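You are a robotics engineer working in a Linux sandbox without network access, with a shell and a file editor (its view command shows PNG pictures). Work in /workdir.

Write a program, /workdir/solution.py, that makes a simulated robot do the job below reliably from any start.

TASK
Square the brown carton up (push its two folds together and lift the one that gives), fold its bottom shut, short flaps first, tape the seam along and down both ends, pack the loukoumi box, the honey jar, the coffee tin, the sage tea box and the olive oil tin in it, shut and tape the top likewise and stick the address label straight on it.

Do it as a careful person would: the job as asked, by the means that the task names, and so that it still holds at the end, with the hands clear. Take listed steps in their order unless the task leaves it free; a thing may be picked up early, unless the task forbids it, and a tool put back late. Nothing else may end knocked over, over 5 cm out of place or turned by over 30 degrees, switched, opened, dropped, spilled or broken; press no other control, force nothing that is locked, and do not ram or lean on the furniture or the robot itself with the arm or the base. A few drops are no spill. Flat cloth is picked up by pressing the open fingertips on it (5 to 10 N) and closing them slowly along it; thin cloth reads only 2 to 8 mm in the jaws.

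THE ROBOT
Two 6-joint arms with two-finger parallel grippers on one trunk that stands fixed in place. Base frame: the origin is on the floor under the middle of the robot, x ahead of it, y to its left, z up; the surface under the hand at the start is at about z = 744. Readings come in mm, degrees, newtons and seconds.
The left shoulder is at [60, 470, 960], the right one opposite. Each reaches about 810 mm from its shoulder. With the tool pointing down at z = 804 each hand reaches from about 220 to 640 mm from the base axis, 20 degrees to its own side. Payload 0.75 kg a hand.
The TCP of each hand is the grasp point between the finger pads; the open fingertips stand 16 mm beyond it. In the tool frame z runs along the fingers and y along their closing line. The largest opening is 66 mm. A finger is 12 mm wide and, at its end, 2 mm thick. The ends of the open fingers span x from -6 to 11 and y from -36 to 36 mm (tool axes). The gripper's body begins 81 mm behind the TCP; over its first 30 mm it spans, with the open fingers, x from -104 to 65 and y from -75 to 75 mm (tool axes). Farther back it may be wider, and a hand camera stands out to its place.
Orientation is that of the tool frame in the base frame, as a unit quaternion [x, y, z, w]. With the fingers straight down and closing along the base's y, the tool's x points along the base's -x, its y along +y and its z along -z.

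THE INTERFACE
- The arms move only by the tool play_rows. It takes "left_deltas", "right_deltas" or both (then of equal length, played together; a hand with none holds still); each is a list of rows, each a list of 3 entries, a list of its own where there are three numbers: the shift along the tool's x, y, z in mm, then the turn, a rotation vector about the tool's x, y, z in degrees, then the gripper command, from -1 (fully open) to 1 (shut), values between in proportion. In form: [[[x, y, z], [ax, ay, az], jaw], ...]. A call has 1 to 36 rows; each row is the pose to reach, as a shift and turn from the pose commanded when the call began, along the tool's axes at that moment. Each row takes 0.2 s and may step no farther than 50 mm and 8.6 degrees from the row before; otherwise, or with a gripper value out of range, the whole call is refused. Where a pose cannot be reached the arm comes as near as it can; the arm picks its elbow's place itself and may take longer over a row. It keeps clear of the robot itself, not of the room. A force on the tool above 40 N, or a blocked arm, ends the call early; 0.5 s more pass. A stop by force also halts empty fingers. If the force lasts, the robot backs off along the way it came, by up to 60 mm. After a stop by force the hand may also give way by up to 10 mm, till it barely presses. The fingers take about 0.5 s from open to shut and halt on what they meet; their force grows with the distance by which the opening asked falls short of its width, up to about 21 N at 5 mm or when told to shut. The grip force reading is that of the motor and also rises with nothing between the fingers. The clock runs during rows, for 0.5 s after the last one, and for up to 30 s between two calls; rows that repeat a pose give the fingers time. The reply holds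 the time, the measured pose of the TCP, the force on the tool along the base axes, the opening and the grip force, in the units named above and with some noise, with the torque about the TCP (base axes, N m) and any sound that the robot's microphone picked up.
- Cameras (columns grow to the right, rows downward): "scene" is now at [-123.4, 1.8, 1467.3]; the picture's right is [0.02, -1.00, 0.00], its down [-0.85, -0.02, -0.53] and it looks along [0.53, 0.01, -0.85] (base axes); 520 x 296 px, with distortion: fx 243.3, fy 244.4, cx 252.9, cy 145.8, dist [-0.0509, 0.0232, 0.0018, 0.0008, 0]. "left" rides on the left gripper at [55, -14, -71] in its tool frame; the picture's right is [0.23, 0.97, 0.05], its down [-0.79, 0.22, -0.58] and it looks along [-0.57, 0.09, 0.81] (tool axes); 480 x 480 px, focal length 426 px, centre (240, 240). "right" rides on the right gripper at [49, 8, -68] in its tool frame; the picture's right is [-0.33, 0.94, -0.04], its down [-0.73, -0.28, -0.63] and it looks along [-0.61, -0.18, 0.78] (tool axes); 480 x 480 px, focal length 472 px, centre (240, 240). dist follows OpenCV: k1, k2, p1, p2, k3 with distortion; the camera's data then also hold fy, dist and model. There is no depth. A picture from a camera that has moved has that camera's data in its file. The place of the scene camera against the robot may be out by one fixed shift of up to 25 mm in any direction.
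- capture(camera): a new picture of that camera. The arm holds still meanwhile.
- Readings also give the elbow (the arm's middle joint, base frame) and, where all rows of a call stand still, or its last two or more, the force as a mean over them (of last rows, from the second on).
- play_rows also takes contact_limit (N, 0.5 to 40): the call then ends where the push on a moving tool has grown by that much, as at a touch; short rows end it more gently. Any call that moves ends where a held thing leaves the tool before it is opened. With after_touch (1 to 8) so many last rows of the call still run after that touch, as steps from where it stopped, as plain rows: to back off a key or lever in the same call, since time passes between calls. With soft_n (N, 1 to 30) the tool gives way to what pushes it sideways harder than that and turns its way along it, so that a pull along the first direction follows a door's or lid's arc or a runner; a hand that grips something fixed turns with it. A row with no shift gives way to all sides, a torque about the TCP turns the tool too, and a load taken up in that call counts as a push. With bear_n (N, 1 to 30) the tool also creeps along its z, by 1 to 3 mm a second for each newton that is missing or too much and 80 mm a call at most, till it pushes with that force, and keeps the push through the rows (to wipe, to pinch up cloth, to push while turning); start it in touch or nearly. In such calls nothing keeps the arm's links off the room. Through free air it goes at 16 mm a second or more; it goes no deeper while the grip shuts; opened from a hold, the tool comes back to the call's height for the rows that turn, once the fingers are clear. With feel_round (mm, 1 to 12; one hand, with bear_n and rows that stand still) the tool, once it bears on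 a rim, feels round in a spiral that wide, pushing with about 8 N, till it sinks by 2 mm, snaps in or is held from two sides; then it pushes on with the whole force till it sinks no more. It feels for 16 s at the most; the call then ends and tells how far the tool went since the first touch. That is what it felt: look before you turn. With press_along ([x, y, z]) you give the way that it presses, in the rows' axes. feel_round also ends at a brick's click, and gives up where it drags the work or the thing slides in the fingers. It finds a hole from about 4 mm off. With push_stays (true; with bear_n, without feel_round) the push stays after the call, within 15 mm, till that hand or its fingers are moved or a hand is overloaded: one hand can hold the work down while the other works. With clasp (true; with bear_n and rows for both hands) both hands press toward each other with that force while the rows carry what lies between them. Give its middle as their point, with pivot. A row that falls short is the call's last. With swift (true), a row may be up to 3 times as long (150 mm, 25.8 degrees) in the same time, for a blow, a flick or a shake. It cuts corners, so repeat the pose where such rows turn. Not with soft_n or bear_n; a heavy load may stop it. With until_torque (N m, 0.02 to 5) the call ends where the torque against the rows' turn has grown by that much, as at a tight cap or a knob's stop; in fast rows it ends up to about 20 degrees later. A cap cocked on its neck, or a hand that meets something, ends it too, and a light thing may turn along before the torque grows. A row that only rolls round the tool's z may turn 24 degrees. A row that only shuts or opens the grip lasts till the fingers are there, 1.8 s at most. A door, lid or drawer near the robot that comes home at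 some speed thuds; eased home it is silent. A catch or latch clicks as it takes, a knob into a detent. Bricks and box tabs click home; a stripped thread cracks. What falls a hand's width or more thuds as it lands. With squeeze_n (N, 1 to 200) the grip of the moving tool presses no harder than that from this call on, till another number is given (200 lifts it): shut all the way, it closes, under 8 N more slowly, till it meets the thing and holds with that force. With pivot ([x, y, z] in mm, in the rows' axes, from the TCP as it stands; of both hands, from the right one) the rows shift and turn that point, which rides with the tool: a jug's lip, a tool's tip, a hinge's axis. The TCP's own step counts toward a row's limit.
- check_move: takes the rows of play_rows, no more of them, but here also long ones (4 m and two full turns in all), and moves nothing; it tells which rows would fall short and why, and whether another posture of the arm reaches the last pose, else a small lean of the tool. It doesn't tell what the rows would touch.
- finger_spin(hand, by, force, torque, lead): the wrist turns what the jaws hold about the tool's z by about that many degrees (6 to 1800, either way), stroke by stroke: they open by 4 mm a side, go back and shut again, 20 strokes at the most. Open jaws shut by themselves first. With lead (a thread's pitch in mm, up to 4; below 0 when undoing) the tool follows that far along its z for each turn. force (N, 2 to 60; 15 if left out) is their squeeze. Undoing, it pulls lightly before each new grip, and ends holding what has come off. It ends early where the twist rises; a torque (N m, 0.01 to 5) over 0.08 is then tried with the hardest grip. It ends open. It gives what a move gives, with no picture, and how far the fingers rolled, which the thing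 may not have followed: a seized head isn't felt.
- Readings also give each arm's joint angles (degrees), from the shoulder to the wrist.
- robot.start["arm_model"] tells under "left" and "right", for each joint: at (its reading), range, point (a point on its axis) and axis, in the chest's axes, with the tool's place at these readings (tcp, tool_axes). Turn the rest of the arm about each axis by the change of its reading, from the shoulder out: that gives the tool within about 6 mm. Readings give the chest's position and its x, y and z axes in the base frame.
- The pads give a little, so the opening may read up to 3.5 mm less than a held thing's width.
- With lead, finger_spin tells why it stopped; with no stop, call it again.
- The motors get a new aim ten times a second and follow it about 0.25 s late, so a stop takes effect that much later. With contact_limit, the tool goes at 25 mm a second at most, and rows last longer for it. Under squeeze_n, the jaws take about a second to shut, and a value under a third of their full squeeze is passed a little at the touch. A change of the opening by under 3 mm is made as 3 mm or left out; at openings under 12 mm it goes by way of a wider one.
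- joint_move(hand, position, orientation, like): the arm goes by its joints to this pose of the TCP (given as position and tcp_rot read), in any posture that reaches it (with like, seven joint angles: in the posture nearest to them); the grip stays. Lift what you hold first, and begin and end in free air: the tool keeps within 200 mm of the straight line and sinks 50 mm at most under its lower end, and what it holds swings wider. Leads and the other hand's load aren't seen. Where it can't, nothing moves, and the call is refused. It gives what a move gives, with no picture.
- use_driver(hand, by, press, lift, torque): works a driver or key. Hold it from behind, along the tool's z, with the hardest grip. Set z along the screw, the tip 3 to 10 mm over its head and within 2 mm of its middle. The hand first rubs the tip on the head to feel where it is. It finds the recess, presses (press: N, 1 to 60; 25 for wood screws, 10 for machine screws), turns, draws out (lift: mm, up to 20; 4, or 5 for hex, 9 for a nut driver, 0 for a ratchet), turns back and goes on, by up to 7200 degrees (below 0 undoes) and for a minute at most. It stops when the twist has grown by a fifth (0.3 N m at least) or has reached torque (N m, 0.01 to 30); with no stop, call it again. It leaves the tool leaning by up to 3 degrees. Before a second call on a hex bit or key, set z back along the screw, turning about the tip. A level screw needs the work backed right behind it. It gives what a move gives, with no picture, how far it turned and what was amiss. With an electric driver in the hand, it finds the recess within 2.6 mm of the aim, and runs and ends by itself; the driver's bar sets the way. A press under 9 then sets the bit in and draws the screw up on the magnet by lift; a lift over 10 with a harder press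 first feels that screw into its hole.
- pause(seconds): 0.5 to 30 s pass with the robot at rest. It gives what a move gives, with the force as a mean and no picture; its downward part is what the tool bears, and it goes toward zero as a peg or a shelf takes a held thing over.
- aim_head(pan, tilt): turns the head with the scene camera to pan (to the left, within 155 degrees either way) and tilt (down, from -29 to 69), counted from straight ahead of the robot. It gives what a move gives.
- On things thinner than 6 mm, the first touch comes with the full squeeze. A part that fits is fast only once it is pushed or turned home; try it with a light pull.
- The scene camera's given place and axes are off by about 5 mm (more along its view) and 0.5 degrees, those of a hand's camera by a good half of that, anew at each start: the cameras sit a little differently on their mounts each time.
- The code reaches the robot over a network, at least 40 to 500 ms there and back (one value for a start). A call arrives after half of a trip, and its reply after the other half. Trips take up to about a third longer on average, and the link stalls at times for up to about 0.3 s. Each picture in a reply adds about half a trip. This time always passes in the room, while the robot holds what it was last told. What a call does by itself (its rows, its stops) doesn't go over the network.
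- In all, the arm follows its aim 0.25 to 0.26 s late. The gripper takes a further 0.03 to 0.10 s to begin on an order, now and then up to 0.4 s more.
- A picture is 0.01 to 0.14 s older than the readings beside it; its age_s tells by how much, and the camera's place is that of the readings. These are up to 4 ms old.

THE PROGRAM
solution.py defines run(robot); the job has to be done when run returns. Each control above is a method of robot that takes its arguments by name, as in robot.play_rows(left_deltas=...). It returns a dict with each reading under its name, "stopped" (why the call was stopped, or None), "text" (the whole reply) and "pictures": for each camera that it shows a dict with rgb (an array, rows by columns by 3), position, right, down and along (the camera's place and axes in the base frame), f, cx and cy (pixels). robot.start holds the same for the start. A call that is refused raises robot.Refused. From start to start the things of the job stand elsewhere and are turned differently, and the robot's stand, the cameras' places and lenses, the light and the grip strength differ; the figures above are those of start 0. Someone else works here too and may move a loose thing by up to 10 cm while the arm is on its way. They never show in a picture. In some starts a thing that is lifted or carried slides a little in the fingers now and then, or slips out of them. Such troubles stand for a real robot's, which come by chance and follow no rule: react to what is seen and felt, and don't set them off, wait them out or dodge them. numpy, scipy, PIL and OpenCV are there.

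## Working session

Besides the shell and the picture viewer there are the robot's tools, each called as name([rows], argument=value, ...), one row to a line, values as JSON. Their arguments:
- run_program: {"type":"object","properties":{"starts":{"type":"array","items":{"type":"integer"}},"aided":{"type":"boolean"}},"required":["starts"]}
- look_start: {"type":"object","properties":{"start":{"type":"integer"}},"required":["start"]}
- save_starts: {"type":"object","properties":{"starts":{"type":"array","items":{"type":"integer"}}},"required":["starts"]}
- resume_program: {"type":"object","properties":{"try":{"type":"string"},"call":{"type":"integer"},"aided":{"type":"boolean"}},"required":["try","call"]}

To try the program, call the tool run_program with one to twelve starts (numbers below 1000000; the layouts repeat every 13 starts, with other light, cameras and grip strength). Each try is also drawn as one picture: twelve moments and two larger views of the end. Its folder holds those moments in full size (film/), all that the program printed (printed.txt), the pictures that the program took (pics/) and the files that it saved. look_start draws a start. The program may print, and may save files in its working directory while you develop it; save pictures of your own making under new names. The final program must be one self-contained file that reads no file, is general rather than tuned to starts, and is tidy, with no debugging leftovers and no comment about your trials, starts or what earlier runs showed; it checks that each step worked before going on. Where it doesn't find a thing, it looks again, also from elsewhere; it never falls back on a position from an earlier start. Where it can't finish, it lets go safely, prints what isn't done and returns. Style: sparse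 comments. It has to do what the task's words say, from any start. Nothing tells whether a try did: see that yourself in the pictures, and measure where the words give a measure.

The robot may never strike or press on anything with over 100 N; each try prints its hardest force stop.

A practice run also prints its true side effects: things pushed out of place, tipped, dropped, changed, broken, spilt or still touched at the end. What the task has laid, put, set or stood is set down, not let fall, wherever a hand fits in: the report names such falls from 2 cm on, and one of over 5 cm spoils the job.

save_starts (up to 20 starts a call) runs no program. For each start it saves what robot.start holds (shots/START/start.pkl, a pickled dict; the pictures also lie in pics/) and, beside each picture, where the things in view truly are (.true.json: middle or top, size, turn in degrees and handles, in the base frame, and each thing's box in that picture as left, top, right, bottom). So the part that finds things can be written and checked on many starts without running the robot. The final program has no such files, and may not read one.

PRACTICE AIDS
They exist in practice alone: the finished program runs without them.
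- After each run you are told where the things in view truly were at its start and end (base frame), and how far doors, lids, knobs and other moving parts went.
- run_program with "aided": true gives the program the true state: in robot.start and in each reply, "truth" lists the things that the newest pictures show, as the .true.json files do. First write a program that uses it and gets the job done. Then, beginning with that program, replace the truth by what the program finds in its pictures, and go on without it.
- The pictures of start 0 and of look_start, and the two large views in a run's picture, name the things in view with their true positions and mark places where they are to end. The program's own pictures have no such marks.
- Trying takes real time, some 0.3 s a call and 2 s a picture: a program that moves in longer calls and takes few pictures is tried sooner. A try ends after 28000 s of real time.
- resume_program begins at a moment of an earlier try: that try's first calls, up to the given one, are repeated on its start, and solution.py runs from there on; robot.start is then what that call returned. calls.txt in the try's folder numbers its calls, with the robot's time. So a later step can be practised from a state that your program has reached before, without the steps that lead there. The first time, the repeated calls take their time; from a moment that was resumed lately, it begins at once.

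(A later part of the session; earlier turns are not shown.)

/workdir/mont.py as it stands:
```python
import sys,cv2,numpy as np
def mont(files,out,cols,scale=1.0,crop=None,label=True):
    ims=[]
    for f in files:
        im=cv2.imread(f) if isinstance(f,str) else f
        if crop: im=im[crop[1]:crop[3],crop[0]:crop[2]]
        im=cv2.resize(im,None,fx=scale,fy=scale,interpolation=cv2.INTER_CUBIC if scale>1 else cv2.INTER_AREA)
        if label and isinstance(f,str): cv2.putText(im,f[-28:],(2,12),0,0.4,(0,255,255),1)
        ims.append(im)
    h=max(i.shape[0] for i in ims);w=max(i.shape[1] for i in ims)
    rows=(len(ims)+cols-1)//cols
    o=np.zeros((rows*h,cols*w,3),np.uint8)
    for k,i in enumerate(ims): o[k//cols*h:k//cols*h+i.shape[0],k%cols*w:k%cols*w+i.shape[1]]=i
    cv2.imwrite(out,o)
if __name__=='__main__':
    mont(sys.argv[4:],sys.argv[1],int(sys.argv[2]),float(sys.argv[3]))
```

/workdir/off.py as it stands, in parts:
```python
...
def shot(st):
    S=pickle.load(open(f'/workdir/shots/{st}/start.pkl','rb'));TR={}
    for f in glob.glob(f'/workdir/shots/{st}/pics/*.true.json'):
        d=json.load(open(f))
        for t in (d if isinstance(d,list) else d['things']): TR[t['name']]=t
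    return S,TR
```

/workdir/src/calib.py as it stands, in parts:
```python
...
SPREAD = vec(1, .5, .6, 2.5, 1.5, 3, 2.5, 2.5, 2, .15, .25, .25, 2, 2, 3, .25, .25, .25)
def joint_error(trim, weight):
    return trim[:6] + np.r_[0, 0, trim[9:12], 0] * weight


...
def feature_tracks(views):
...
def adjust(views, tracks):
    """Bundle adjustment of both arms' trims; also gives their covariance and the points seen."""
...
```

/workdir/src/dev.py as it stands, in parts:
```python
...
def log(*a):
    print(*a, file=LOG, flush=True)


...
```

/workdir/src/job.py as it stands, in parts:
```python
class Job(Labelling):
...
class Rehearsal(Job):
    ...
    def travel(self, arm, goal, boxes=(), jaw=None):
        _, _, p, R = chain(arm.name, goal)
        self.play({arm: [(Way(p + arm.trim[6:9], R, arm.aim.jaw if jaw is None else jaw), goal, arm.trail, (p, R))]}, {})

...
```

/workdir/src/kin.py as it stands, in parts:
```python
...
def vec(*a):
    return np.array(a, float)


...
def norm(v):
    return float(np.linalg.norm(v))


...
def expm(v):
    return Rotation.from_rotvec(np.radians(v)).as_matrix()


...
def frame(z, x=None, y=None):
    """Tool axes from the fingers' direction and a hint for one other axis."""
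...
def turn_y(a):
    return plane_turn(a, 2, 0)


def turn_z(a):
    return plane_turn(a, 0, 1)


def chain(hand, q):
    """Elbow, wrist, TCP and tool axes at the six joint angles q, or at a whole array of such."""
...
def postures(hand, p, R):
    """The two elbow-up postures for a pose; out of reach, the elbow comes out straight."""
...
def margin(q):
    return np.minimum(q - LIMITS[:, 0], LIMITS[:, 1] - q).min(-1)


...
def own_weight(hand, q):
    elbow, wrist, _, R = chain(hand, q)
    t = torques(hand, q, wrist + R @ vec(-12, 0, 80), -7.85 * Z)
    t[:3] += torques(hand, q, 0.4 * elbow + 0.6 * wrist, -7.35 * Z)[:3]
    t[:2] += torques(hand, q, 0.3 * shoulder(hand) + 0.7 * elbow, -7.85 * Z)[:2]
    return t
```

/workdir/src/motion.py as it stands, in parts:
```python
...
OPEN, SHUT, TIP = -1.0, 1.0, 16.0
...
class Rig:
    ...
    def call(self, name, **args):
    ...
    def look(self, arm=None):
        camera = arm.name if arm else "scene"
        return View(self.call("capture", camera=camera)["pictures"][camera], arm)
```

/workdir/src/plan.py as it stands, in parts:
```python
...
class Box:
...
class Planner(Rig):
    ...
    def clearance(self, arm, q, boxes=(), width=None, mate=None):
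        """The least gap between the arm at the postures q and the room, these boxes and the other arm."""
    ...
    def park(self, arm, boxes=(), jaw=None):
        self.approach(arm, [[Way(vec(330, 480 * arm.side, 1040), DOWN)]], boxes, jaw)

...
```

View /workdir/v/a.png

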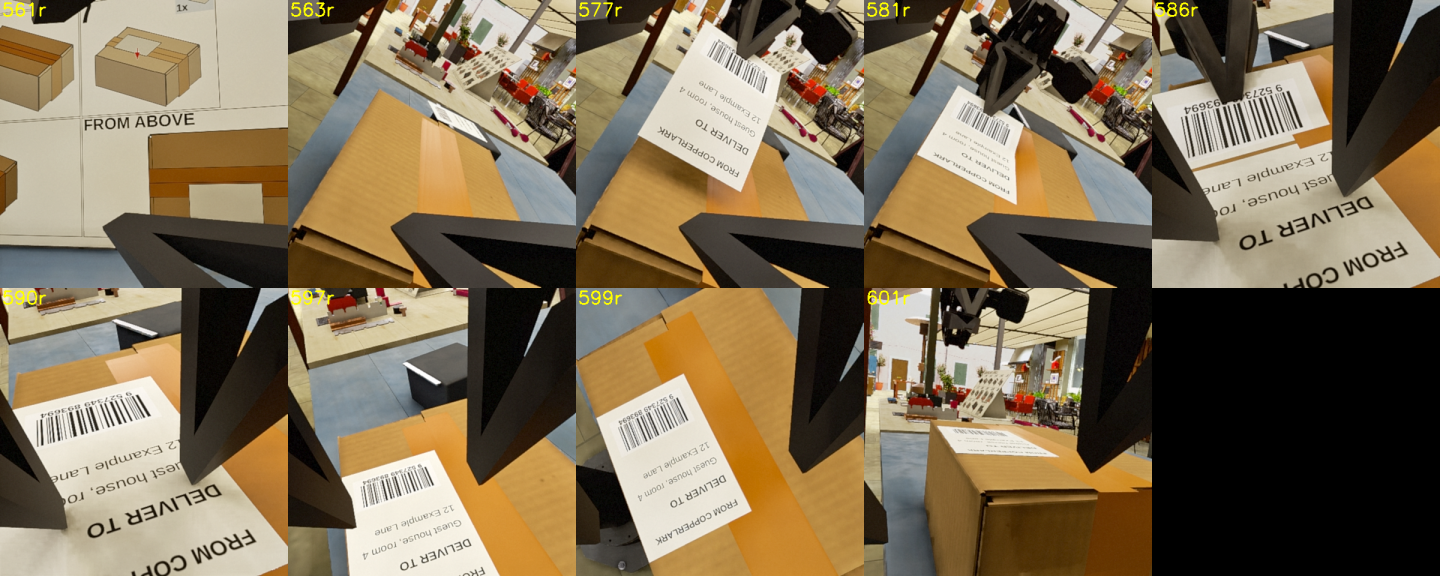

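```bash
cd /workdir && sed -n '/^def main/,$p' runs/013_start0/solution.py | cut -c1-200; echo ------; sed -n '/^def main/,$p' e3.py | cut -c1-200; echo; cat runs/027_start0/calls.txt | grep -v capture | cut -c1-60 | head -40 | paste - - 
```

```text
def main(robot):
    g=dev_rig(robot,0);L,R=g.arms;T=g.table
    a=vec(cosd(-81),sind(-81),0);b=np.cross(Z,a);c=vec(462,-140,T)
    def P(u,v,z): return c+u*a+v*b+z*Z
    RL=frame(a*sind(35)-Z*cosd(35),y=-a)
    RR=frame(-a*sind(35)-Z*cosd(35),y=-a)
    g.move_both({L:[Way(vec(330,300,1050),DOWN,SHUT)],R:[Way(vec(380,-400,1050),DOWN,SHUT)]})
    g.call('aim_head',pan=-8,tilt=48)
    V=-35
    RL=frame(a*sind(16)-Z*cosd(16),x=-a)
    def F(u,z,f=0): return tip_at(P(u,V,z),RR,push=-a*f)
    def G(u,z,f=0): return tip_at(P(u,V,z),RL,push=a*f)
    g.jump(R,F(300,100).p,RR)
    g.jump(L,G(-135,130).p,RL)
    g.move_both({L:[G(-135,20)],R:[F(330,40)]})
    g.move(L,G(-135,2),step=4)
    g.move(L,G(-80,2),step=6)
    g.look();g.look(L)
    t=TRUTH['brown carton left wall'];c=vec(*t['pivot']);b=-unit(vec(*t['axis'])*[1,1,0]);a=np.cross(b,Z);c=c-40*a;c[2]=T
    log(c,a)
    for h in (8,10,6):
        g.move(R,F(300,40),F(300,h),step=8)
        g.move(R,F(281,h),step=3)
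        g.move_both({L:[G(-126,2,10)],R:[F(272,h,10)]},step=2);g.look()
        g.move_both({L:[G(-126,2,10)],R:[F(270,30,10)]},step=3);g.look()
        g.move_both({L:[G(-120,2,20)],R:[F(255,30,20)]},step=2);g.look();g.look(R)
        if TRUTH['brown carton left wall']['now']>5: break
        g.move_both({L:[G(-126,2,5)],R:[F(275,h,5)]},step=3)
        g.move_both({L:[G(-126,2,0)],R:[F(300,h,0)]},step=4)
    else: return
    for t in (45,65,85,100):
        g.move_both({L:[G(-126,2,5)],R:[F(120+160*cosd(t),160*sind(t)+3,5)]},step=6)
        g.look()
------
def main(robot):
    g=dev_rig(robot,0,35);L,R=g.arms;T=g.table
    a=vec(cosd(-73),sind(-73),0);b=np.cross(Z,a);c=vec(448,-169,T)
    def P(u,v,z): return c+u*a+v*b+z*Z
    V=-30
    def F(t,k,jaw,f,down=0,inn=0):
        RR=frame(-a*sind(k)-Z*cosd(k),y=-a)
        p=P(120+160*cosd(t),V,4+160*sind(t));d=unit(P(-120,V,4)-p)
        return tip_at(p+inn*RR[:,2],RR,jaw,push=d*f-down*Z)
    def G(f,h,r=62):
        z=rot(Z,h)@a*cosd(8)-Z*sind(8)
        return tip_at(P(-122+r*sind(f),-46-r*cosd(f),115),frame(z,x=-Z))
    w=G(-50,15,90);g.jump(L,w.p+50*Z,w.R,min(postures('left',w.p+50*Z-L.trim[6:9],w.R),key=lambda q:abs(q[3])));g.move(L,G(-35,15))
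    for f,h in ((30,15),(-20,15),(60,25),(0,25),(90,45),(110,58),(90,58),(60,50)):
        f0=np.degrees(np.arctan2((L.tip-P(-122,-46,0))@a,-(L.tip-P(-122,-46,0))@b))
        g.move(L,*[G(x,h) for x in np.linspace(f0,f,5)],step=8);g.look()
    robot.play_rows(right_deltas=[[[0,0,-4*k],[0,0,0],jaw_for(24)] for k in range(1,20)]);g.look()
    g.call('pause',seconds=10);g.look()

1 0.8 s joint_move	2 1.6 s joint_move
3 4.6 s play_rows	4 5.7 s aim_head
5 7.2 s joint_move	6 9.0 s joint_move
7 10.6 s play_rows	8 12.1 s play_rows
9 14.7 s play_rows	12 17.1 s play_rows
13 19.0 s play_rows	14 22.0 s play_rows
16 24.3 s play_rows	18 26.6 s play_rows
21 30.3 s play_rows	22 31.1 s joint_move
23 31.9 s joint_move	24 34.5 s play_rows
26 36.4 s play_rows	29 39.5 s play_rows
30 40.4 s joint_move	31 42.9 s play_rows
32 44.3 s play_rows	34 45.2 s joint_move
35 51.6 s play_rows	36 53.8 s joint_move
37 55.0 s play_rows	38 58.1 s play_rows
40 60.6 s play_rows	42 64.1 s play_rows
44 66.6 s play_rows	46 71.2 s play_rows
48 74.1 s play_rows	50 76.2 s play_rows
52 78.9 s play_rows	54 83.4 s play_rows
56 84.3 s joint_move	57 85.5 s play_rows
58 93.4 s play_rows	59 94.2 s joint_move
```

```bash
cd /workdir && grep -v -e '!!' runs/013_start0/log.txt | cut -c1-200 | awk 'NR>8' | grep -v "pic left" | head -48; cat dry.py | head -60
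```

```text
8 l p [403.  -7. 762.] e [-2.5  0.7  0.2] [ 0.3  0.3 -0.1] q [ 51.  53.  66.  11.  50. -32.] F [-6.  8.  7.] w 0.0
9 l p [414. -62. 763.] e [-0.6  0.   1.8] [ 0.1 -0.1 -0.1] q [ 54.  66.  39.   9.  63. -26.] F [-13.  19.   3.] w 0.0
10 pic scene  bbf=0 bw=178 fbf=0 ftf=0 [in [418, -190, 828] y-75] lbf=0 ltf=0 lw=2 [gun [618, -587, 773] y40 t0]
[ 460.2 -178.5  744. ] [ 0.3 -1.   0. ]
12 r p [ 510. -486.  768.] e [ 1.  -0.1  2.5] [ 0.  -0.3 -0.1] q [-15.  46.  85.  35.  69. -45.] F [-9.  2.  4.] w 0.0
13 r p [ 505. -471.  766.] e [ 0.6 -3.1  1.2] [-0.  -0.  -0.6] q [-14.  45.  88.  36.  67. -44.] F [11. -5. -6.] w 0.0
14 l p [402. -60. 766.] e [9.9 2.5 4.7] [-1.  -0.6  1.1] q [ 54.  61.  48.   9.  57. -25.] F [ 16. -18.  -7.] w 0.0
14 r p [ 500. -467.  766.] e [-1.2 -7.9  1.3] [ 0.4  0.3 -1.3] q [-14.  44.  89.  37.  67. -44.] F [ 9. -8. -1.] w 0.0
15 pic scene  [carton [452, -175, 749] y-74 t1] bbf=0 bw=178 fbf=-0 ftf=0 [in [410, -188, 831] y-74] lbf=0 ltf=0 lw=2 [gun [618, -587, 773] y40 t0]
16 l p [401. -59. 766.] e [9.2 3.  4.5] [-1.  -0.6  1.1] q [ 54.  61.  48.   9.  57. -25.] F [ 14. -16.  -6.] w 0.0
16 r p [ 499. -467.  788.] e [-2.  -9.6  0.7] [ 0.7  0.4 -1.4] q [-14.  41.  90.  36.  69. -43.] F [11. -7. -7.] w 0.0
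17 pic scene  [carton [451, -175, 755] y-74 t3] bbf=0 bw=178 fbf=-0 ftf=0 [in [409, -183, 837] y-74] lbf=0 ltf=0 lw=2 [gun [618, -587, 773] y40 t0]
18 l p [416. -60. 769.] e [22.8  8.6  7.5] [-0.9 -0.7  2.4] q [ 53.  63.  43.   8.  60. -24.] F [-17.  35.   4.] w 0.0
18 r p [ 496. -468.  789.] e [ -0.5 -25.3   2.4] [ 0.3  0.1 -2.8] q [-14.  40.  91.  37.  67. -42.] F [  9. -16.  -3.] w 0.0
19 pic scene  [carton [461, -176, 750] y-76 t2] bbf=0 bw=168 fbf=-0 ftf=0 [in [419, -189, 831] y-76] lbf=0 ltf=0 lw=12 rbf=-0
20 pic right  [carton [461, -176, 749] y-76 t2] bbf=0 bw=168 fbf=-0 ftf=0 [in [419, -189, 831] y-76] lbf=0 ltf=0 lw=12 rbf=-0 rw=12
21 l p [399. -59. 762.] e [7.  3.  0.5] [-0.4 -0.1  0.7] q [ 55.  61.  48.   9.  58. -25.] F [ 10. -10.  -8.] w 0.0
21 r p [ 490. -428.  874.] e [-1.2 -6.5  0.6] [ 0.3  0.  -0.8] q [ -9.  29.  93.  36.  74. -34.] F [ 1. -4. -6.] w 0.0
22 pic scene  [carton [450, -175, 749] y-73 t1] bbf=0 bw=140 fbf=0 [in [407, -186, 831] y-73] lbf=0 ltf=0 lw=40 rbf=-0 rw=40
23 l p [397. -60. 762.] e [5.1 1.9 0.6] [-0.4 -0.   0.5] q [ 55.  61.  48.   9.  58. -25.] F [  9. -10.  -7.] w 0.0
23 r p [ 479. -383.  907.] e [ 0.5 -5.5  1.5] [ 0.3  0.  -0.9] q [ -3.  23.  95.  37.  74. -28.] F [14. -5. -1.] w 0.0
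24 pic scene  [carton [450, -177, 748] y-73 t1] bbf=0 btf=0 bw=117 fbf=0 lbf=0 ltf=0 lw=63 rbf=-0 rw=63
25 l p [417. -47. 764.] e [25.  14.8  2.4] [-0.4 -0.3  2.2] q [ 53.  61.  48.   9.  58. -26.] F [13. -5. -6.] w 0.0
25 r p [ 478. -373.  920.] e [ 14.  -46.9   0. ] [-1.1 -1.1 -5.3] q [ -2.  19.  98.  37.  70. -23.] F [ 14. -19.  -1.] w 0.0
26 pic scene  [carton [463, -168, 754] y-78 t3] bbf=0 btf=0 bw=119 fbf=0 lbf=0 ltf=0 lw=61 rbf=-0 rw=61
27 l p [420. -44. 764.] e [28.6 18.   2.3] [-0.2 -0.5  1.9] q [ 52.  61.  48.   9.  58. -26.] F [-2.  3. -1.] w 0.0
27 r p [ 479. -373.  919.] e [ 25.7 -87.3   0.9] [-1.7 -1.6 -6.8] q [ -2.  19.  99.  37.  68. -22.] F [-1. -1. -1.] w 0.0
Traceback (most recent call last):
<run_path>.Trouble: the arm was stopped: stopped in row 4 (right hand): the arm was blocked; the commanded pose is now the measured one

"""dry.py START | RUN[:start] CALL : kinematic dry run of solution.py"""
import sys,os,pickle,json,glob,runpy,copy
from off import *
if len(sys.argv)>2:
    d=rundir(sys.argv[1]);st=int(d.split('start')[1]);rec=[r for r in pickle.load(open(d+'/rec.pkl','rb')) if r['n']<=int(sys.argv[2])][-1]['r']
    tr={}
    for v in views(sys.argv[1]).values():
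        if v.n<=int(sys.argv[2])+1:
            tr.update(v.truth)
            if sum('carton' in k for k in v.truth)>3: os.makedirs('/tmp/dry',exist_ok=True);pickle.dump(v.truth,open('/tmp/dry/first.pkl','wb'))
else: st=int(sys.argv[1]);rec={};tr={}
S=pickle.load(open(f'/workdir/shots/{st}/start.pkl','rb'));S.update(rec)
TR={}
for f in glob.glob(f'/workdir/shots/{st}/pics/*.true.json'):
    d=json.load(open(f))
    for t in (d if isinstance(d,list) else d['things']): TR[t['name']]=t
TR.update(tr);S['truth']=list(TR.values())
class Fake:
    class Refused(Exception): pass
    def __init__(s):
        s.start=S;s.s={k:v for k,v in S.items() if k not in('pictures','truth')};s.s['text']='time';s.s['stopped']=None;s.t=0
    def put(s,h,p,R,near=None):
        near=np.delete(near or s.s[h+'_joint angles'],2)
        q=sorted(postures(h,p,R),key=lambda q:np.abs(wrap(q-near)).sum())[0]
        s.s[h+'_joint angles']=np.insert(q,2,0).tolist();s.s[h+'_position']=p.tolist();s.s[h+'_tcp_rot']=Rotation.from_matrix(R).as_quat().tolist()
    def joint_move(s,hand,position,orientation,like):
        s.put(hand,vec(*position),Rotation.from_quat(orientation).as_matrix(),like);return dict(s.s)
    def play_rows(s,**k):
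        for h in SIDE:
            p,R=vec(*s.s[h+'_position']),Rotation.from_quat(s.s[h+'_tcp_rot']).as_matrix();pd,pr=np.zeros(3),np.eye(3)
            for d,r,j in k.get(h+'_deltas',[]):
                if norm(d-pd)>50 or norm(logm(pr.T@expm(r)))>8.6: raise s.Refused(f'row too long {h} {norm(d-pd):.0f} {norm(logm(pr.T@expm(r))):.1f} row {k[h+"_deltas"].index([d,r,j])}')
                pd,pr=vec(*d),expm(r);s.put(h,p+R@pd,R@pr);s.s[h+'_grip_width']=33*(1-j)
        return dict(s.s)
    def capture(s,camera): return dict(pictures=S['pictures'],truth=S['truth'])
    def aim_head(s,**k): return dict(s.s)
    pause=aim_head
os.makedirs('/tmp/dry',exist_ok=True);os.chdir('/tmp/dry')
fake=Fake()
if len(sys.argv)>2:
    for r in pickle.load(open(rundir(sys.argv[1])+'/rec.pkl','rb')):
        for h in SIDE:
            if r['n']<=int(sys.argv[2]) and h in r and r[h]['sent'] is not None: fake.put(h,*r[h]['sent'],np.insert(r[h]['q'],2,0).tolist())
runpy.run_path('/workdir/solution.py')['run'](fake)
L=open('log.txt').read()
if 'Traceback' in L or 'Error' in L or 'Trouble' in L: print([l for l in L.split(chr(10)) if ' p [' in l][-2:],L[L.find('Traceback'):]);sys.exit(1)
print('dry ok')
```

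```bash
cd /workdir && cat e1.py ba.py off.py | cut -c1-220; python3 - <<'E'
import pickle,numpy as np
np.set_printoptions(precision=0,suppress=True,linewidth=200)
for s in range(13):
    S=pickle.load(open(f'shots/{s}/start.pkl','rb'))
    print(s,np.array(S['left_position']),np.array(S['right_position']),S['head pan, tilt'],S['pictures']['scene']['rgb'].shape,round(S['pictures']['scene']['f']),[round(S['pictures'][h]['f']) for h in('left','right')],np.array(S['pictures']['scene']['position']))
E
```

```text
def main(robot):
    g=dev_rig(robot,0);L,R=g.arms;T=g.table
    a=vec(cosd(-81),sind(-81),0);b=np.cross(Z,a);c=vec(462,-140,T)
    def P(u,v,z): return c+u*a+v*b+z*Z
    RL=frame(a*sind(8)-Z*cosd(8),x=-a)
    RR=frame(-a*sind(25)-Z*cosd(25),y=-a)
    g.move_both({L:[Way(vec(330,300,1050),DOWN,jaw_for(36))],R:[Way(vec(380,-400,1050),DOWN,OPEN)]})
    g.call('aim_head',pan=-8,tilt=48)
    V=-85
    def F(u,z): return tip_at(P(u,V,z)+33*RR[:,1],RR)
    g.jump(R,F(300,100).p,RR)
    g.jump(L,tip_at(P(-140,V,100),RL).p,RL)
    g.move_both({L:[tip_at(P(-130,V,20),RL)],R:[F(300,20)]})
    g.move_both({L:[tip_at(P(-130,V,-4),RL)],R:[F(300,-2)]},step=4)
    g.move(R,F(280,0),F(264,0),step=4)
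    g.look(L);g.look(R)
    g.move(R,F(258,30),step=3);g.look();g.look(L);g.look(R)
    for k in range(1,8):
        g.move(R,F(258-7*k,30),step=2)
        g.look()
        if TRUTH['brown carton left wall']['now']>5: break
    g.look(L);g.look(R)
    for t in (25,45,65,85,100):
        g.move(R,F(102+160*cosd(t),160*sind(t)-8),step=6)
        g.look()
    g.look(L);g.look(R)
    g.move(R,F(200,170),step=6)
    g.look()
    g.call('pause',seconds=10);g.look()
import pickle,sys,json,glob
sys.path.insert(0,'src')
from kin import *
import scipy.sparse as sp
np.set_printoptions(precision=1,suppress=True,linewidth=170)
run=sys.argv[1]
REC=pickle.load(open(run+'/rec.pkl','rb'))
V=[]
for r in REC:
    if r['f']=='capture' and r['kw']['camera']!='scene':
        h=r['kw']['camera'];c=r['r']['pictures'][h];a=r['arms'][h]
        V.append(dict(h=h,c=c,p=a['p'],R=a['R'],q=a['q'],cp=a['cp'],cR=a['cR'],C=Rotation.from_matrix(np.column_stack([c['right'],c['down'],c['along']])).as_matrix()))
sift=cv2.SIFT_create(900,contrastThreshold=0.02)
for h in SIDE:
    m=np.percentile([v['c']['rgb'].max(2) for v in V if v['h']==h],80,axis=0)
    mask=cv2.erode((m>70).astype(np.uint8),np.ones((15,15)))
    for v in V:
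        if v['h']==h:
            k,d=sift.detectAndCompute(cv2.cvtColor(v['c']['rgb'],cv2.COLOR_RGB2GRAY),mask)
            v['u']=(np.array([x.pt for x in k])+0.25-240)/v['c']['f']; v['d']=np.sqrt(d/d.sum(1,keepdims=True))
par={}
def find(x):
    while par.setdefault(x,x)!=x: x=par[x]
    return x
for i,a in enumerate(V):
    for j,b in enumerate(V[:i]):
        S=a['d']@b['d'].T; o=np.argpartition(-S,1,axis=1)[:,:2]; r=np.arange(len(S)); d=np.sqrt(np.maximum(2-2*S[r[:,None],o],0))
        ok=(d[:,0]<0.75*d[:,1])&(S.argmax(0)[o[:,0]]==r)
        if ok.sum()<18: continue
        ia,ib=r[ok],o[ok,0]
        E,m=cv2.findEssentialMat(a['u'][ia],b['u'][ib],np.eye(3),cv2.RANSAC,0.999,1.2/430)
        if m is None or m.sum()<15: continue
        for x,y in zip(ia[m[:,0]>0],ib[m[:,0]>0]): par[find((i,x))]=find((j,y))
T={}
for x in list(par): T.setdefault(find(x),[]).append(x)
T=[t for t in T.values() if len(t)>=3 and len({i for i,_ in t})==len(t)]
P=[];O=[]
for t in T:
    A=np.zeros((3,3));b=np.zeros(3);ds=[]
    for i,k in t:
        d=unit(V[i]['C']@np.r_[V[i]['u'][k],1]);M=np.eye(3)-np.outer(d,d);A+=M;b+=M@V[i]['c']['position'];ds.append(d)
    p=np.linalg.solve(A,b)
    if all(unit(p-V[i]['c']['position'])@d>cosd(8) for (i,k),d in zip(t,ds)) and np.linalg.eigvalsh(A)[0]>0.01:
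        O+=[(i,len(P),*V[i]['u'][k]) for i,k in t];P.append(p)
P=np.array(P);O=np.array(O);I=O[:,0].astype(int);J=O[:,1].astype(int);U=O[:,2:]
N=len(V);x=np.zeros((N,6))
C0=np.array([v['C'] for v in V]);p0=np.array([v['p'] for v in V]);c0=np.array([v['c']['position'] for v in V])
def res(x,P):
    E=expm(x[:,3:]);C=E@C0;c=p0+x[:,:3]+np.einsum('nij,nj->ni',E,c0-p0)
    q=np.einsum('ni,nij->nj',P[J]-c[I],C[I]);return (q[:,:2]/q[:,2:]-U)*430/0.5
pr=np.tile([1/6**2]*3+[1/3**2]*3,N)
for it in range(40):
    r=res(x,P);s=max(2,80*0.8**it);w=1/np.sqrt(1+(r**2).sum(1)/s**2)*2/s
    A=np.stack([(res(x+1e-3*e,P)-r)/1e-3 for e in np.eye(6)],2)*w[:,None,None]
    B=np.stack([(res(x,P+1e-3*e)-r)/1e-3 for e in np.eye(3)],2)*w[:,None,None]
    n=len(I);A=sp.bsr_matrix((A,I,np.arange(n+1)),shape=(2*n,6*N)).tocsr();Hp=np.zeros((len(P),3,3));np.add.at(Hp,J,B.transpose(0,2,1)@B)
    B=sp.bsr_matrix((B,J,np.arange(n+1))).tocsr();Hi=sp.bsr_matrix((np.linalg.inv(Hp+1e-4*np.eye(3)),np.arange(len(P)),np.arange(len(P)+1))).tocsr()
    rw=(r*w[:,None]).ravel();W=A.T@B;S=(A.T@A-W@Hi@W.T).toarray()+np.diag(pr)
    dx=-np.linalg.solve(S,A.T@rw+pr*x.ravel()-W@(Hi@(B.T@rw)));P=P-(Hi@(B.T@rw+W.T@dx)).reshape(-1,3);x=x+dx.reshape(-1,6)
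e=np.linalg.norm(res(x,P),axis=1)*0.5;print(len(P),np.median(e))
for i,v in enumerate(V):
    v['x']=x[i];v['n']=int(((I==i)&(e<1.5)).sum());v.pop('d');v['c'].pop('rgb')
pickle.dump((V,S-np.diag(pr),P),open(run+'/ba.pkl','wb'))
if len(sys.argv)>2:
  for v in V:
    if v['n']>40: print(v['h'][0],v['n'],v['q'].round(),'t',v['x'][:3],'r',v['x'][3:],'tool t',v['R'].T@v['x'][:3],'r',v['R'].T@v['x'][3:])
import pickle,sys,os,glob
from sheet import rundir
from mont import mont
for f in ('kin','calib','motion','plan','carton'): exec(open(f'/workdir/src/{f}.py').read())
np.set_printoptions(precision=1,suppress=True,linewidth=190)
def views(run):
    out={}
    for d in pickle.load(open(rundir(run)+'/views.pkl','rb')):
        v=View.__new__(View);v.__dict__.update(d);out[v.n]=v
    return out
def ortho(v,o,e1,e2,r1,r2,s=3,grid=20):
    A,B=np.meshgrid(np.arange(r1[0],r1[1],1/s),np.arange(r2[1],r2[0],-1/s))
    u=v.project(o+A.reshape(-1,1)*e1+B.reshape(-1,1)*e2).astype(np.float32).reshape(*A.shape,2)
    im=cv2.remap(v.rgb[:,:,::-1],u,None,cv2.INTER_CUBIC);im=(255*(im/255.)**.7).astype(np.uint8);g=im.copy()
    for k in range(-1000,1000,grid):
        x=int((k-r1[0])*s);y=int((r2[1]-k)*s)
        cv2.line(g,(x,0),(x,9999),(0,255,0),1);cv2.line(g,(0,y),(9999,y),(0,255,0),1)
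    im=cv2.addWeighted(im,.75,g,.25,0)
    for k in range(-1000,1000,grid):
        cv2.putText(im,str(k),(int((k-r1[0])*s),10),0,.35,(0,255,255));cv2.putText(im,str(k),(0,int((r2[1]-k)*s)),0,.35,(0,255,255))
    return im
import json
def shot(st):
    S=pickle.load(open(f'/workdir/shots/{st}/start.pkl','rb'));TR={}
    for f in glob.glob(f'/workdir/shots/{st}/pics/*.true.json'):
        d=json.load(open(f))
        for t in (d if isinstance(d,list) else d['things']): TR[t['name']]=t
    return S,TR
0 [ 361.  210. 1021.] [ 328. -127. 1030.] [1.3, 58.3] (296, 520, 3) 243 [426, 472] [-123.    2. 1467.]
1 [ 318.  153. 1055.] [ 277.  -80. 1069.] [-7.0, 47.0] (296, 520, 3) 246 [408, 446] [-109.  -12. 1485.]
2 [ 334.  708. 1025.] [ 359. -213. 1062.] [5.0, 49.3] (296, 520, 3) 254 [464, 393] [-111.    8. 1481.]
3 [424. 761. 998.] [ 384. -237. 1053.] [7.5, 58.1] (296, 520, 3) 243 [439, 472] [-124.   11. 1468.]
4 [ 366.  201. 1007.] [ 273.  -96. 1076.] [19.7, 56.7] (296, 520, 3) 217 [389, 476] [-126.   29. 1470.]
5 [ 307.  175. 1058.] [ 321. -144. 1003.] [11.8, 42.4] (296, 520, 3) 181 [444, 430] [-105.   21. 1494.]
6 [ 305.  179. 1078.] [ 317. -156. 1019.] [-14.0, 49.9] (296, 520, 3) 195 [476, 384] [-114.  -23. 1480.]
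7 [335. 112. 980.] [ 303. -182. 1108.] [-8.5, 54.9] (296, 520, 3) 265 [473, 377] [-119.  -13. 1472.]
8 [ 324.  718. 1022.] [ 264. -117. 1071.] [2.3, 50.6] (296, 520, 3) 219 [429, 377] [-112.    4. 1479.]
9 [ 304.  181. 1086.] [ 396. -128.  966.] [0.6, 51.0] (296, 520, 3) 196 [393, 443] [-113.    1. 1479.]
10 [ 368.  197. 1017.] [ 322. -143. 1023.] [6.4, 43.0] (296, 520, 3) 247 [462, 417] [-104.   12. 1492.]
11 [ 333.  253. 1043.] [ 333. -115.  976.] [-4.4, 48.0] (296, 520, 3) 202 [395, 385] [-109.   -8. 1484.]
12 [ 416.  304. 1001.] [346. -62. 969.] [-9.3, 42.4] (296, 520, 3) 209 [388, 441] [-104.  -17. 1493.]
```

```bash
cd /workdir && cat > design.py <<'E'
from off import *
S,TR=shot(0);rng=np.random.default_rng(int(sys.argv[1]))
class Fake: start=S
g=Planner(Fake);g.table=740
g.room=dict(a=Box((500,0,770),np.eye(3),(900,2000,160)),b=Box((850,0,880),np.eye(3),(420,2000,270)))
P=np.vstack([np.c_[rng.uniform(800,900,50),rng.uniform(-380,0,50),rng.uniform(750,1000,50)],np.c_[rng.uniform(300,700,50),rng.uniform(-650,380,50),rng.uniform(740,820,50)],
  np.c_[rng.uniform(300,1400,40),rng.choice([-1,1],40)*rng.uniform(700,1400,40),rng.uniform(740,900,40)],np.c_[rng.uniform(1500,4000,60),rng.uniform(-3500,3500,60),rng.uniform(0,1000,60)]])
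n=len(SPREAD)
def cam(arm,q,t):
    _,_,p,R=chain(arm.name,q+joint_error(t,own_weight(arm.name,q)))
    return p+t[6:9]+R@(arm.mount[0]+t[12:15]),R@expm(t[15:18])@arm.mount[1]
def pr(c,P):
    q=(P-c[0])@c[1];return q[:,:2]/np.maximum(q[:,2:],1)*430
C=[]
for k,arm in enumerate(g.arms):
    arm.mount=(vec(52,0,-70),turn_y(-38)@turn_z(90))
    m=0
    while m<260:
        eye=vec(rng.uniform(230,600),arm.side*rng.uniform(-80,560),rng.uniform(960,1200));tg=vec(rng.uniform(400,850),rng.uniform(-550,300),770)
        R=frame(tg-eye,x=vec(.3,.9,.1))@turn_z(rng.uniform(0,360))@arm.mount[1].T
        q=postures(arm.name,eye-R@arm.mount[0],R)[rng.integers(2)].round()
        if margin(q)<14 or abs(q[4])<20 or abs(q[3])>110 or g.clearance(arm,q,mate=False)<35: continue
        m+=1;c=cam(arm,q,np.zeros(n));u=pr(c,P);vis=(np.abs(u)<230).all(1)&((u[:,1]<40)|(abs(u[:,0])<100))
        A=np.zeros((len(P),2,2*n));A[:,:,k*n:k*n+n]=np.stack([pr(cam(arm,q,1e-3*e),P)-u for e in np.eye(n)],2)*1e3*vis[:,None,None]
        B=np.stack([pr(c,P+1e-3*e)-u for e in np.eye(3)],2)*1e3*vis[:,None,None]
        A*=.5;B*=.5
        C.append((k,q,np.einsum('pia,pib->ab',A,A),B.transpose(0,2,1)@A,B.transpose(0,2,1)@B,eye,tg))
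W={0:[[53,52,53,28,49,-141],[54,61,48,9,57,-25],[57,31,80,-58,63,7],[42,37,103,-51,-39,122],[30,20,100,0,60,30],[78,35,108,44,-39,63]],1:[[-14,44,89,37,67,-44],[13,32,95,41,74,73],[19,14,128,83,25,46],[-21,25,62,0,93,-61],[3,56,53,53,97,-118],[60,50,55,0,60,0]]}
G=np.zeros((2*n,2*n))
for k,arm in enumerate(g.arms):
    for q in W[k]:
        q=vec(*q);f=lambda t:chain(arm.name,q+joint_error(t,own_weight(arm.name,q)))[2]+t[6:9]
        J=np.zeros((3,2*n));J[:,k*n:k*n+n]=np.stack([f(1e-3*e)-f(0*e) for e in np.eye(n)],1)*1e3;W[k][W[k].index(q.tolist())]=(J,f(np.zeros(n)))
Js=[w for k in W for w in W[k]];near=[np.argsort(np.linalg.norm(P-p,axis=1))[:5] for J,p in Js]
def cost(sel):
    H=np.linalg.inv(sum(C[i][4] for i in sel)+np.eye(3)/400**2);Wm=sum(C[i][3] for i in sel);HW=H@Wm
    Sg=np.linalg.inv(sum(C[i][2] for i in sel)-Wm.reshape(-1,2*n).T@HW.reshape(-1,2*n)+np.diag(np.tile(SPREAD**-2,2)))
    e=[np.trace((J+HW[j])@Sg@(J+HW[j]).T) for (J,p),js in zip(Js,near) for j in js[:2]]
    return np.mean(e)+0.5*np.mean(np.minimum(np.trace(H[50:100],axis1=1,axis2=2),25))
N=8
sel=[int(i) for k in(0,1) for i in rng.choice(260,N)+260*k]
for it in range(2):
    for j in range(2*N):
        k=j//N;sel[j]=min(range(260*k,260*k+260),key=lambda i:cost(sel[:j]+[i]+sel[j+1:])+99*(i in sel[:j]+sel[j+1:]))
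    print(cost(sel))
from itertools import permutations
for k in (0,1):
    Q=[C[i] for i in sel[k*N:k*N+N]];h=vec(-2,-17,111,0,85,-2)
    o=min(permutations(Q),key=lambda o:np.abs(np.diff([h]+[c[1] for c in o]+[h],axis=0)).max(1).sum())
    for c in o: print(k,c[1].astype(int).tolist(),c[5].round(),c[6].round())
E
time python3 design.py 1
```

```text
2.418520786593896
2.233443611424686
0 [2, 7, 119, 52, 76, -38] [324. 373. 989.] [532.  23. 770.]
0 [-11, -29, 129, 15, 68, -82] [ 275.  528. 1064.] [499. 162. 770.]
0 [69, 53, 45, -49, 97, -160] [376. -46. 968.] [414. 275. 770.]
0 [49, 7, 119, 8, -20, -158] [ 394.  129. 1080.] [ 479. -141.  770.]
0 [37, 40, 75, -88, -20, -14] [575.  86. 979.] [ 479. -501.  770.]
0 [-6, 1, 123, -103, -26, -7] [ 492.  503. 1019.] [656.  67. 770.]
0 [57, -41, 154, -65, 44, -9] [ 246.  400. 1043.] [525.  24. 770.]
0 [64, 32, 73, -10, 58, 75] [266. -14. 976.] [549. -42. 770.]
1 [3, -6, 115, -26, 56, -117] [ 443. -534. 1080.] [ 408. -491.  770.]
1 [69, 51, 48, -64, 101, -157] [ 390.   30. 1010.] [ 507. -521.  770.]
1 [30, 34, 55, 7, 65, -114] [ 593. -206. 1070.] [505.  44. 770.]
1 [-41, 10, 128, 45, 94, -19] [ 259. -542.  998.] [ 423. -363.  770.]
1 [-31, -1, 118, 61, 67, 33] [ 396. -518. 1084.] [ 596. -509.  770.]
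1 [-15, 1, 130, 78, 48, 135] [ 456. -498.  999.] [ 440. -188.  770.]
1 [29, -4, 142, -82, -48, 158] [ 236. -224.  999.] [509.   8. 770.]
1 [48, 7, 134, -62, 80, 30] [ 275. -390.  978.] [ 580. -471.  770.]
real	0m9.059s
user	0m9.099s
sys	0m0.096s
```

```bash
cd /workdir && python3 - <<'E'
from off import *
mont([np.ascontiguousarray(shot(s)[0]['pictures']['scene']['rgb'][:,:,::-1]) for s in range(1,13)],'v/a.png',3,0.95)
E
```

```text
(no output)
```

View /workdir/v/a.png

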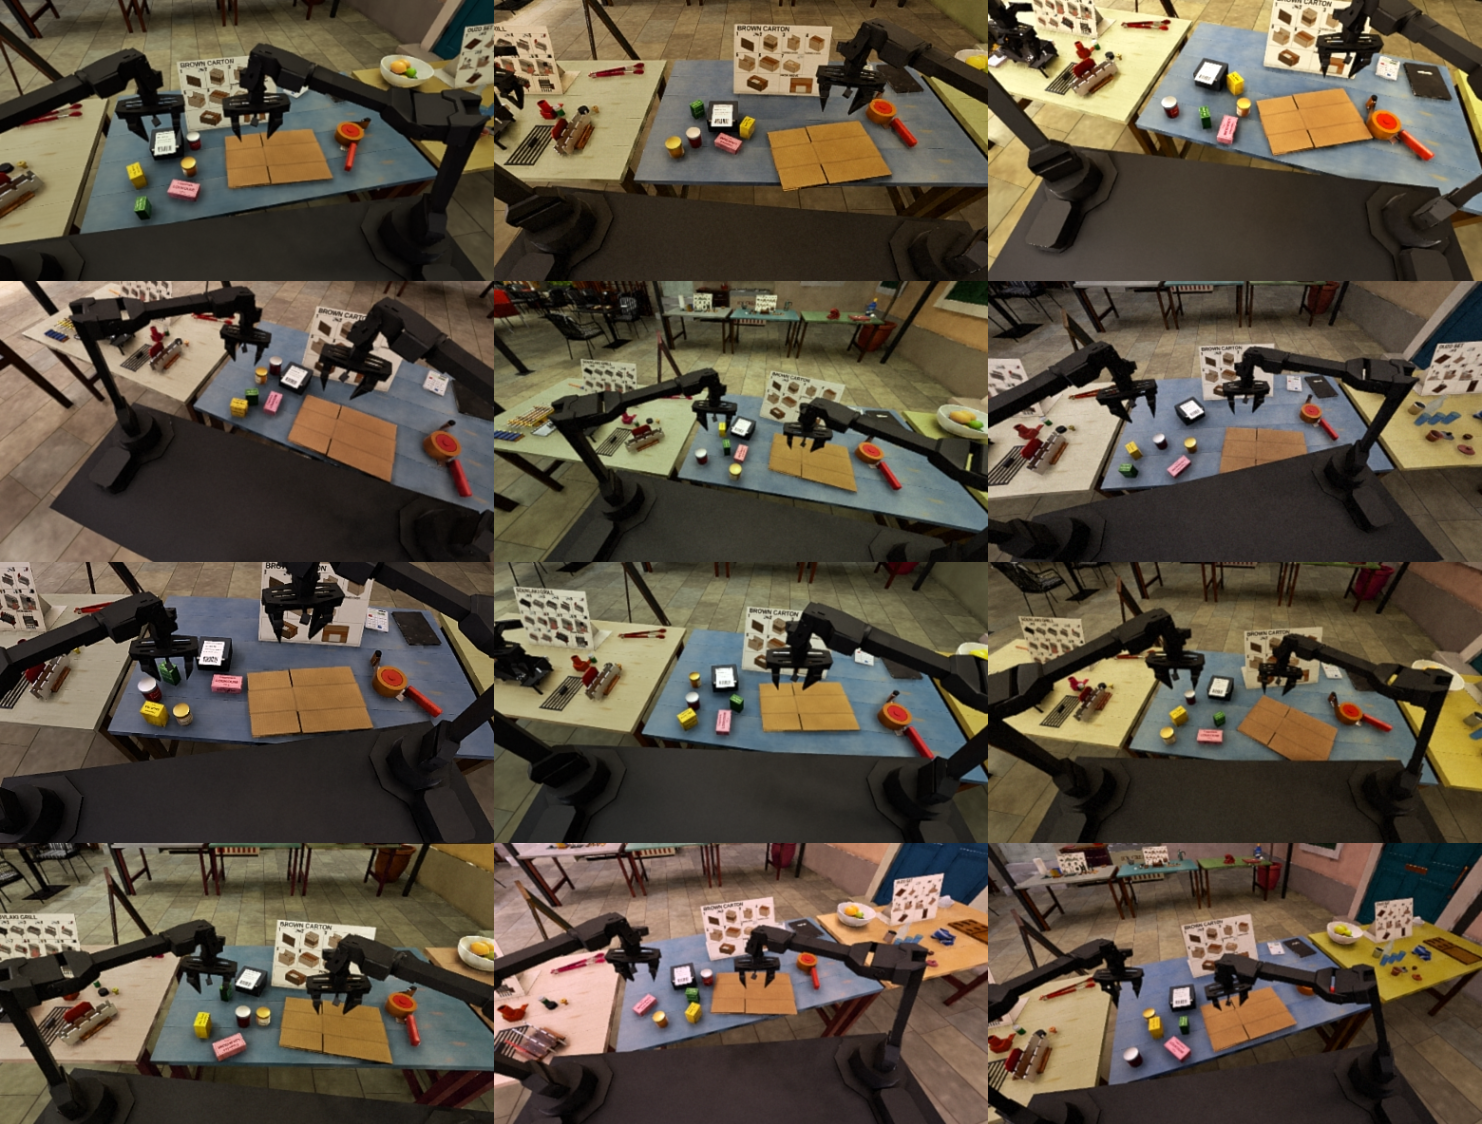

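```bash
cd /workdir && python3 - <<'E'
from off import *
S,TR=shot(0)
class Fake: start=S
g=Planner(Fake);g.table=740
g.room=dict(a=Box((500,0,770),np.eye(3),(900,2000,160)),b=Box((850,0,880),np.eye(3),(420,2000,270)))
for arm,L in ((g.left,[((420,250,1100),(800,-150,820)),((330,20,1080),(800,-200,830)),((380,250,1180),(450,190,750))]),(g.right,[((420,-450,1100),(800,-150,820)),((380,-150,1120),(800,-150,820)),((350,-300,1200),(430,-230,750))])):
    arm.mount=(vec(52,0,-70),turn_y(-38)@turn_z(90))
    for e,t in L:
        e,t=vec(*e),vec(*t);o=[]
        for roll in range(0,360,30):
            R=frame(t-e,x=vec(.3,.9,.1))@turn_z(roll)@arm.mount[1].T
            for q in postures(arm.name,e-R@arm.mount[0],R).round():
                if margin(q)>14 and abs(q[4])>20 and abs(q[3])<110 and g.clearance(arm,q,mate=False)>35: o.append(q.astype(int).tolist())
        print(arm.name,o)
E
```

```text
left [[29, 11, 79, 13, 67, -15], [37, 8, 85, -11, 58, -20], [44, 5, 96, -39, 48, -19], [48, 3, 109, -76, 41, -8], [13, 13, 112, 106, 67, 7], [12, 14, 99, 80, 69, 4], [15, 15, 87, 57, 71, -1], [21, 14, 80, 35, 71, -8]]
left [[60, 35, 45, -16, 79, 34], [73, 45, 49, -72, 87, -15], [74, 40, 69, -91, 80, -22], [74, 40, 69, 89, -80, 158], [72, 35, 87, 68, -73, 152], [67, 29, 100, 45, -64, 144], [60, 23, 108, 20, -50, 135], [53, 17, 107, -10, -30, 135], [51, 18, 83, 25, 32, 49], [55, 25, 65, 1, 57, 47]]
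left [[51, 12, 75, -35, 101, -60], [53, 0, 93, -41, 81, -78], [51, -11, 107, -42, 58, -102], [41, -18, 116, -22, 36, -146], [27, -18, 116, 27, 37, 141], [18, -10, 107, 45, 60, 100], [15, 1, 93, 44, 82, 77], [18, 12, 75, 37, 102, 59]]
right [[-8, 9, 88, 39, 84, -21], [-14, 12, 93, 56, 88, -9], [-18, 12, 103, 74, 87, 3], [-19, 10, 116, 92, 84, 14], [-16, 6, 130, -67, -78, -155], [-8, -1, 140, -42, -65, -143], [5, -9, 143, -12, -44, -135], [15, -15, 137, 38, -23, -154], [18, -15, 125, -60, 24, -29], [15, -10, 112, -20, 41, -45], [8, -4, 99, 3, 59, -43], [0, 3, 91, 21, 74, -34]]
right [[41, 16, 70, -4, 75, 52], [37, 6, 89, 9, 50, 66], [36, -1, 106, 24, 23, 76], [48, 2, 122, 41, -35, 112], [56, 10, 117, 60, -58, 125], [61, 18, 104, -102, 75, -43], [61, 18, 104, 78, -75, 137], [62, 25, 87, -85, 86, -32], [62, 25, 87, 95, -86, 148], [61, 31, 69, -69, 96, -21], [57, 35, 52, -53, 103, -7], [52, 34, 46, -36, 105, 12], [47, 26, 54, -19, 94, 34]]
right [[11, 1, 87, 39, 101, 59], [8, -10, 102, 46, 82, 78], [11, -21, 115, 45, 61, 104], [23, -29, 121, 22, 40, 151], [40, -28, 120, -25, 44, -138], [50, -19, 111, -41, 66, -97], [52, -8, 97, -40, 86, -74], [48, 3, 82, -32, 104, -56]]
```

```bash
cd /workdir && cat > src/sight.py <<'E'


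# ---------------------------------------------------------------- looking

# Postures from which the hands see the table with their joints spread widely.
SURVEY = {"left": [(-11, -29, 129, 15, 68, -82), (2, 7, 119, 52, 76, -38), (-6, 1, 123, -103, -26, -7),
                   (37, 40, 75, -88, -20, -14), (57, -41, 154, -65, 44, -9), (44, 5, 96, -39, 48, -19),
                   (53, 0, 93, -41, 81, -78), (49, 7, 119, 8, -20, -158), (69, 53, 45, -49, 97, -160),
                   (74, 40, 69, -91, 80, -22), (64, 32, 73, -10, 58, 75), (15, 1, 93, 44, 82, 77)],
          "right": [(-41, 10, 128, 45, 94, -19), (3, -6, 115, -26, 56, -117), (30, 34, 55, 7, 65, -114),
                    (69, 51, 48, -64, 101, -157), (52, -8, 97, -40, 86, -74), (48, 7, 134, -62, 80, 30),
                    (37, 6, 89, 9, 50, 66), (29, -4, 142, -82, -48, 158), (-15, 1, 130, 78, 48, 135),
                    (8, -10, 102, 46, 82, 78), (-31, -1, 118, 61, 67, 33), (-18, 12, 103, 74, 87, 3)]}


class Sight(Planner):
    def tour(self):
        self.table = 744.0
        self.room = {"low": Box((500, 0, 770), np.eye(3), (900, 2400, 160)),
                     "far": Box((850, 0, 880), np.eye(3), (420, 2400, 270))}
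        for arm in self.arms:
            self.park(arm, jaw=OPEN)
        self.call("aim_head", pan=-9, tilt=50)
        views = []
        for arm in self.arms:
            for q in SURVEY[arm.name]:
                self.travel(arm, vec(*q))
                views.append(self.look(arm))
            self.park(arm)
        return views
E
cat > e1.py <<'E'

def main(robot):
    g=Job(robot);V=g.tour();g.look();t=time.time()
    r=adjust(V,feature_tracks(V));log(r[0],len(r[2]),time.time()-t)
    g.call("pause",seconds=1)
E
./mk e1.py && for s in 0 3 7 12; do python3 dry.py $s | tail -3 | cut -c1-200; done
```

```text
TypeError: 'NoneType' object is not subscriptable


TypeError: 'NoneType' object is not subscriptable


TypeError: 'NoneType' object is not subscriptable


TypeError: 'NoneType' object is not subscriptable
```

```bash
cd /workdir && sed -i 's/g.call("pause",seconds=1)/g.call("aim_head",pan=120,tilt=0)/' e1.py && ./mk e1.py
```

```text
(no output)
```

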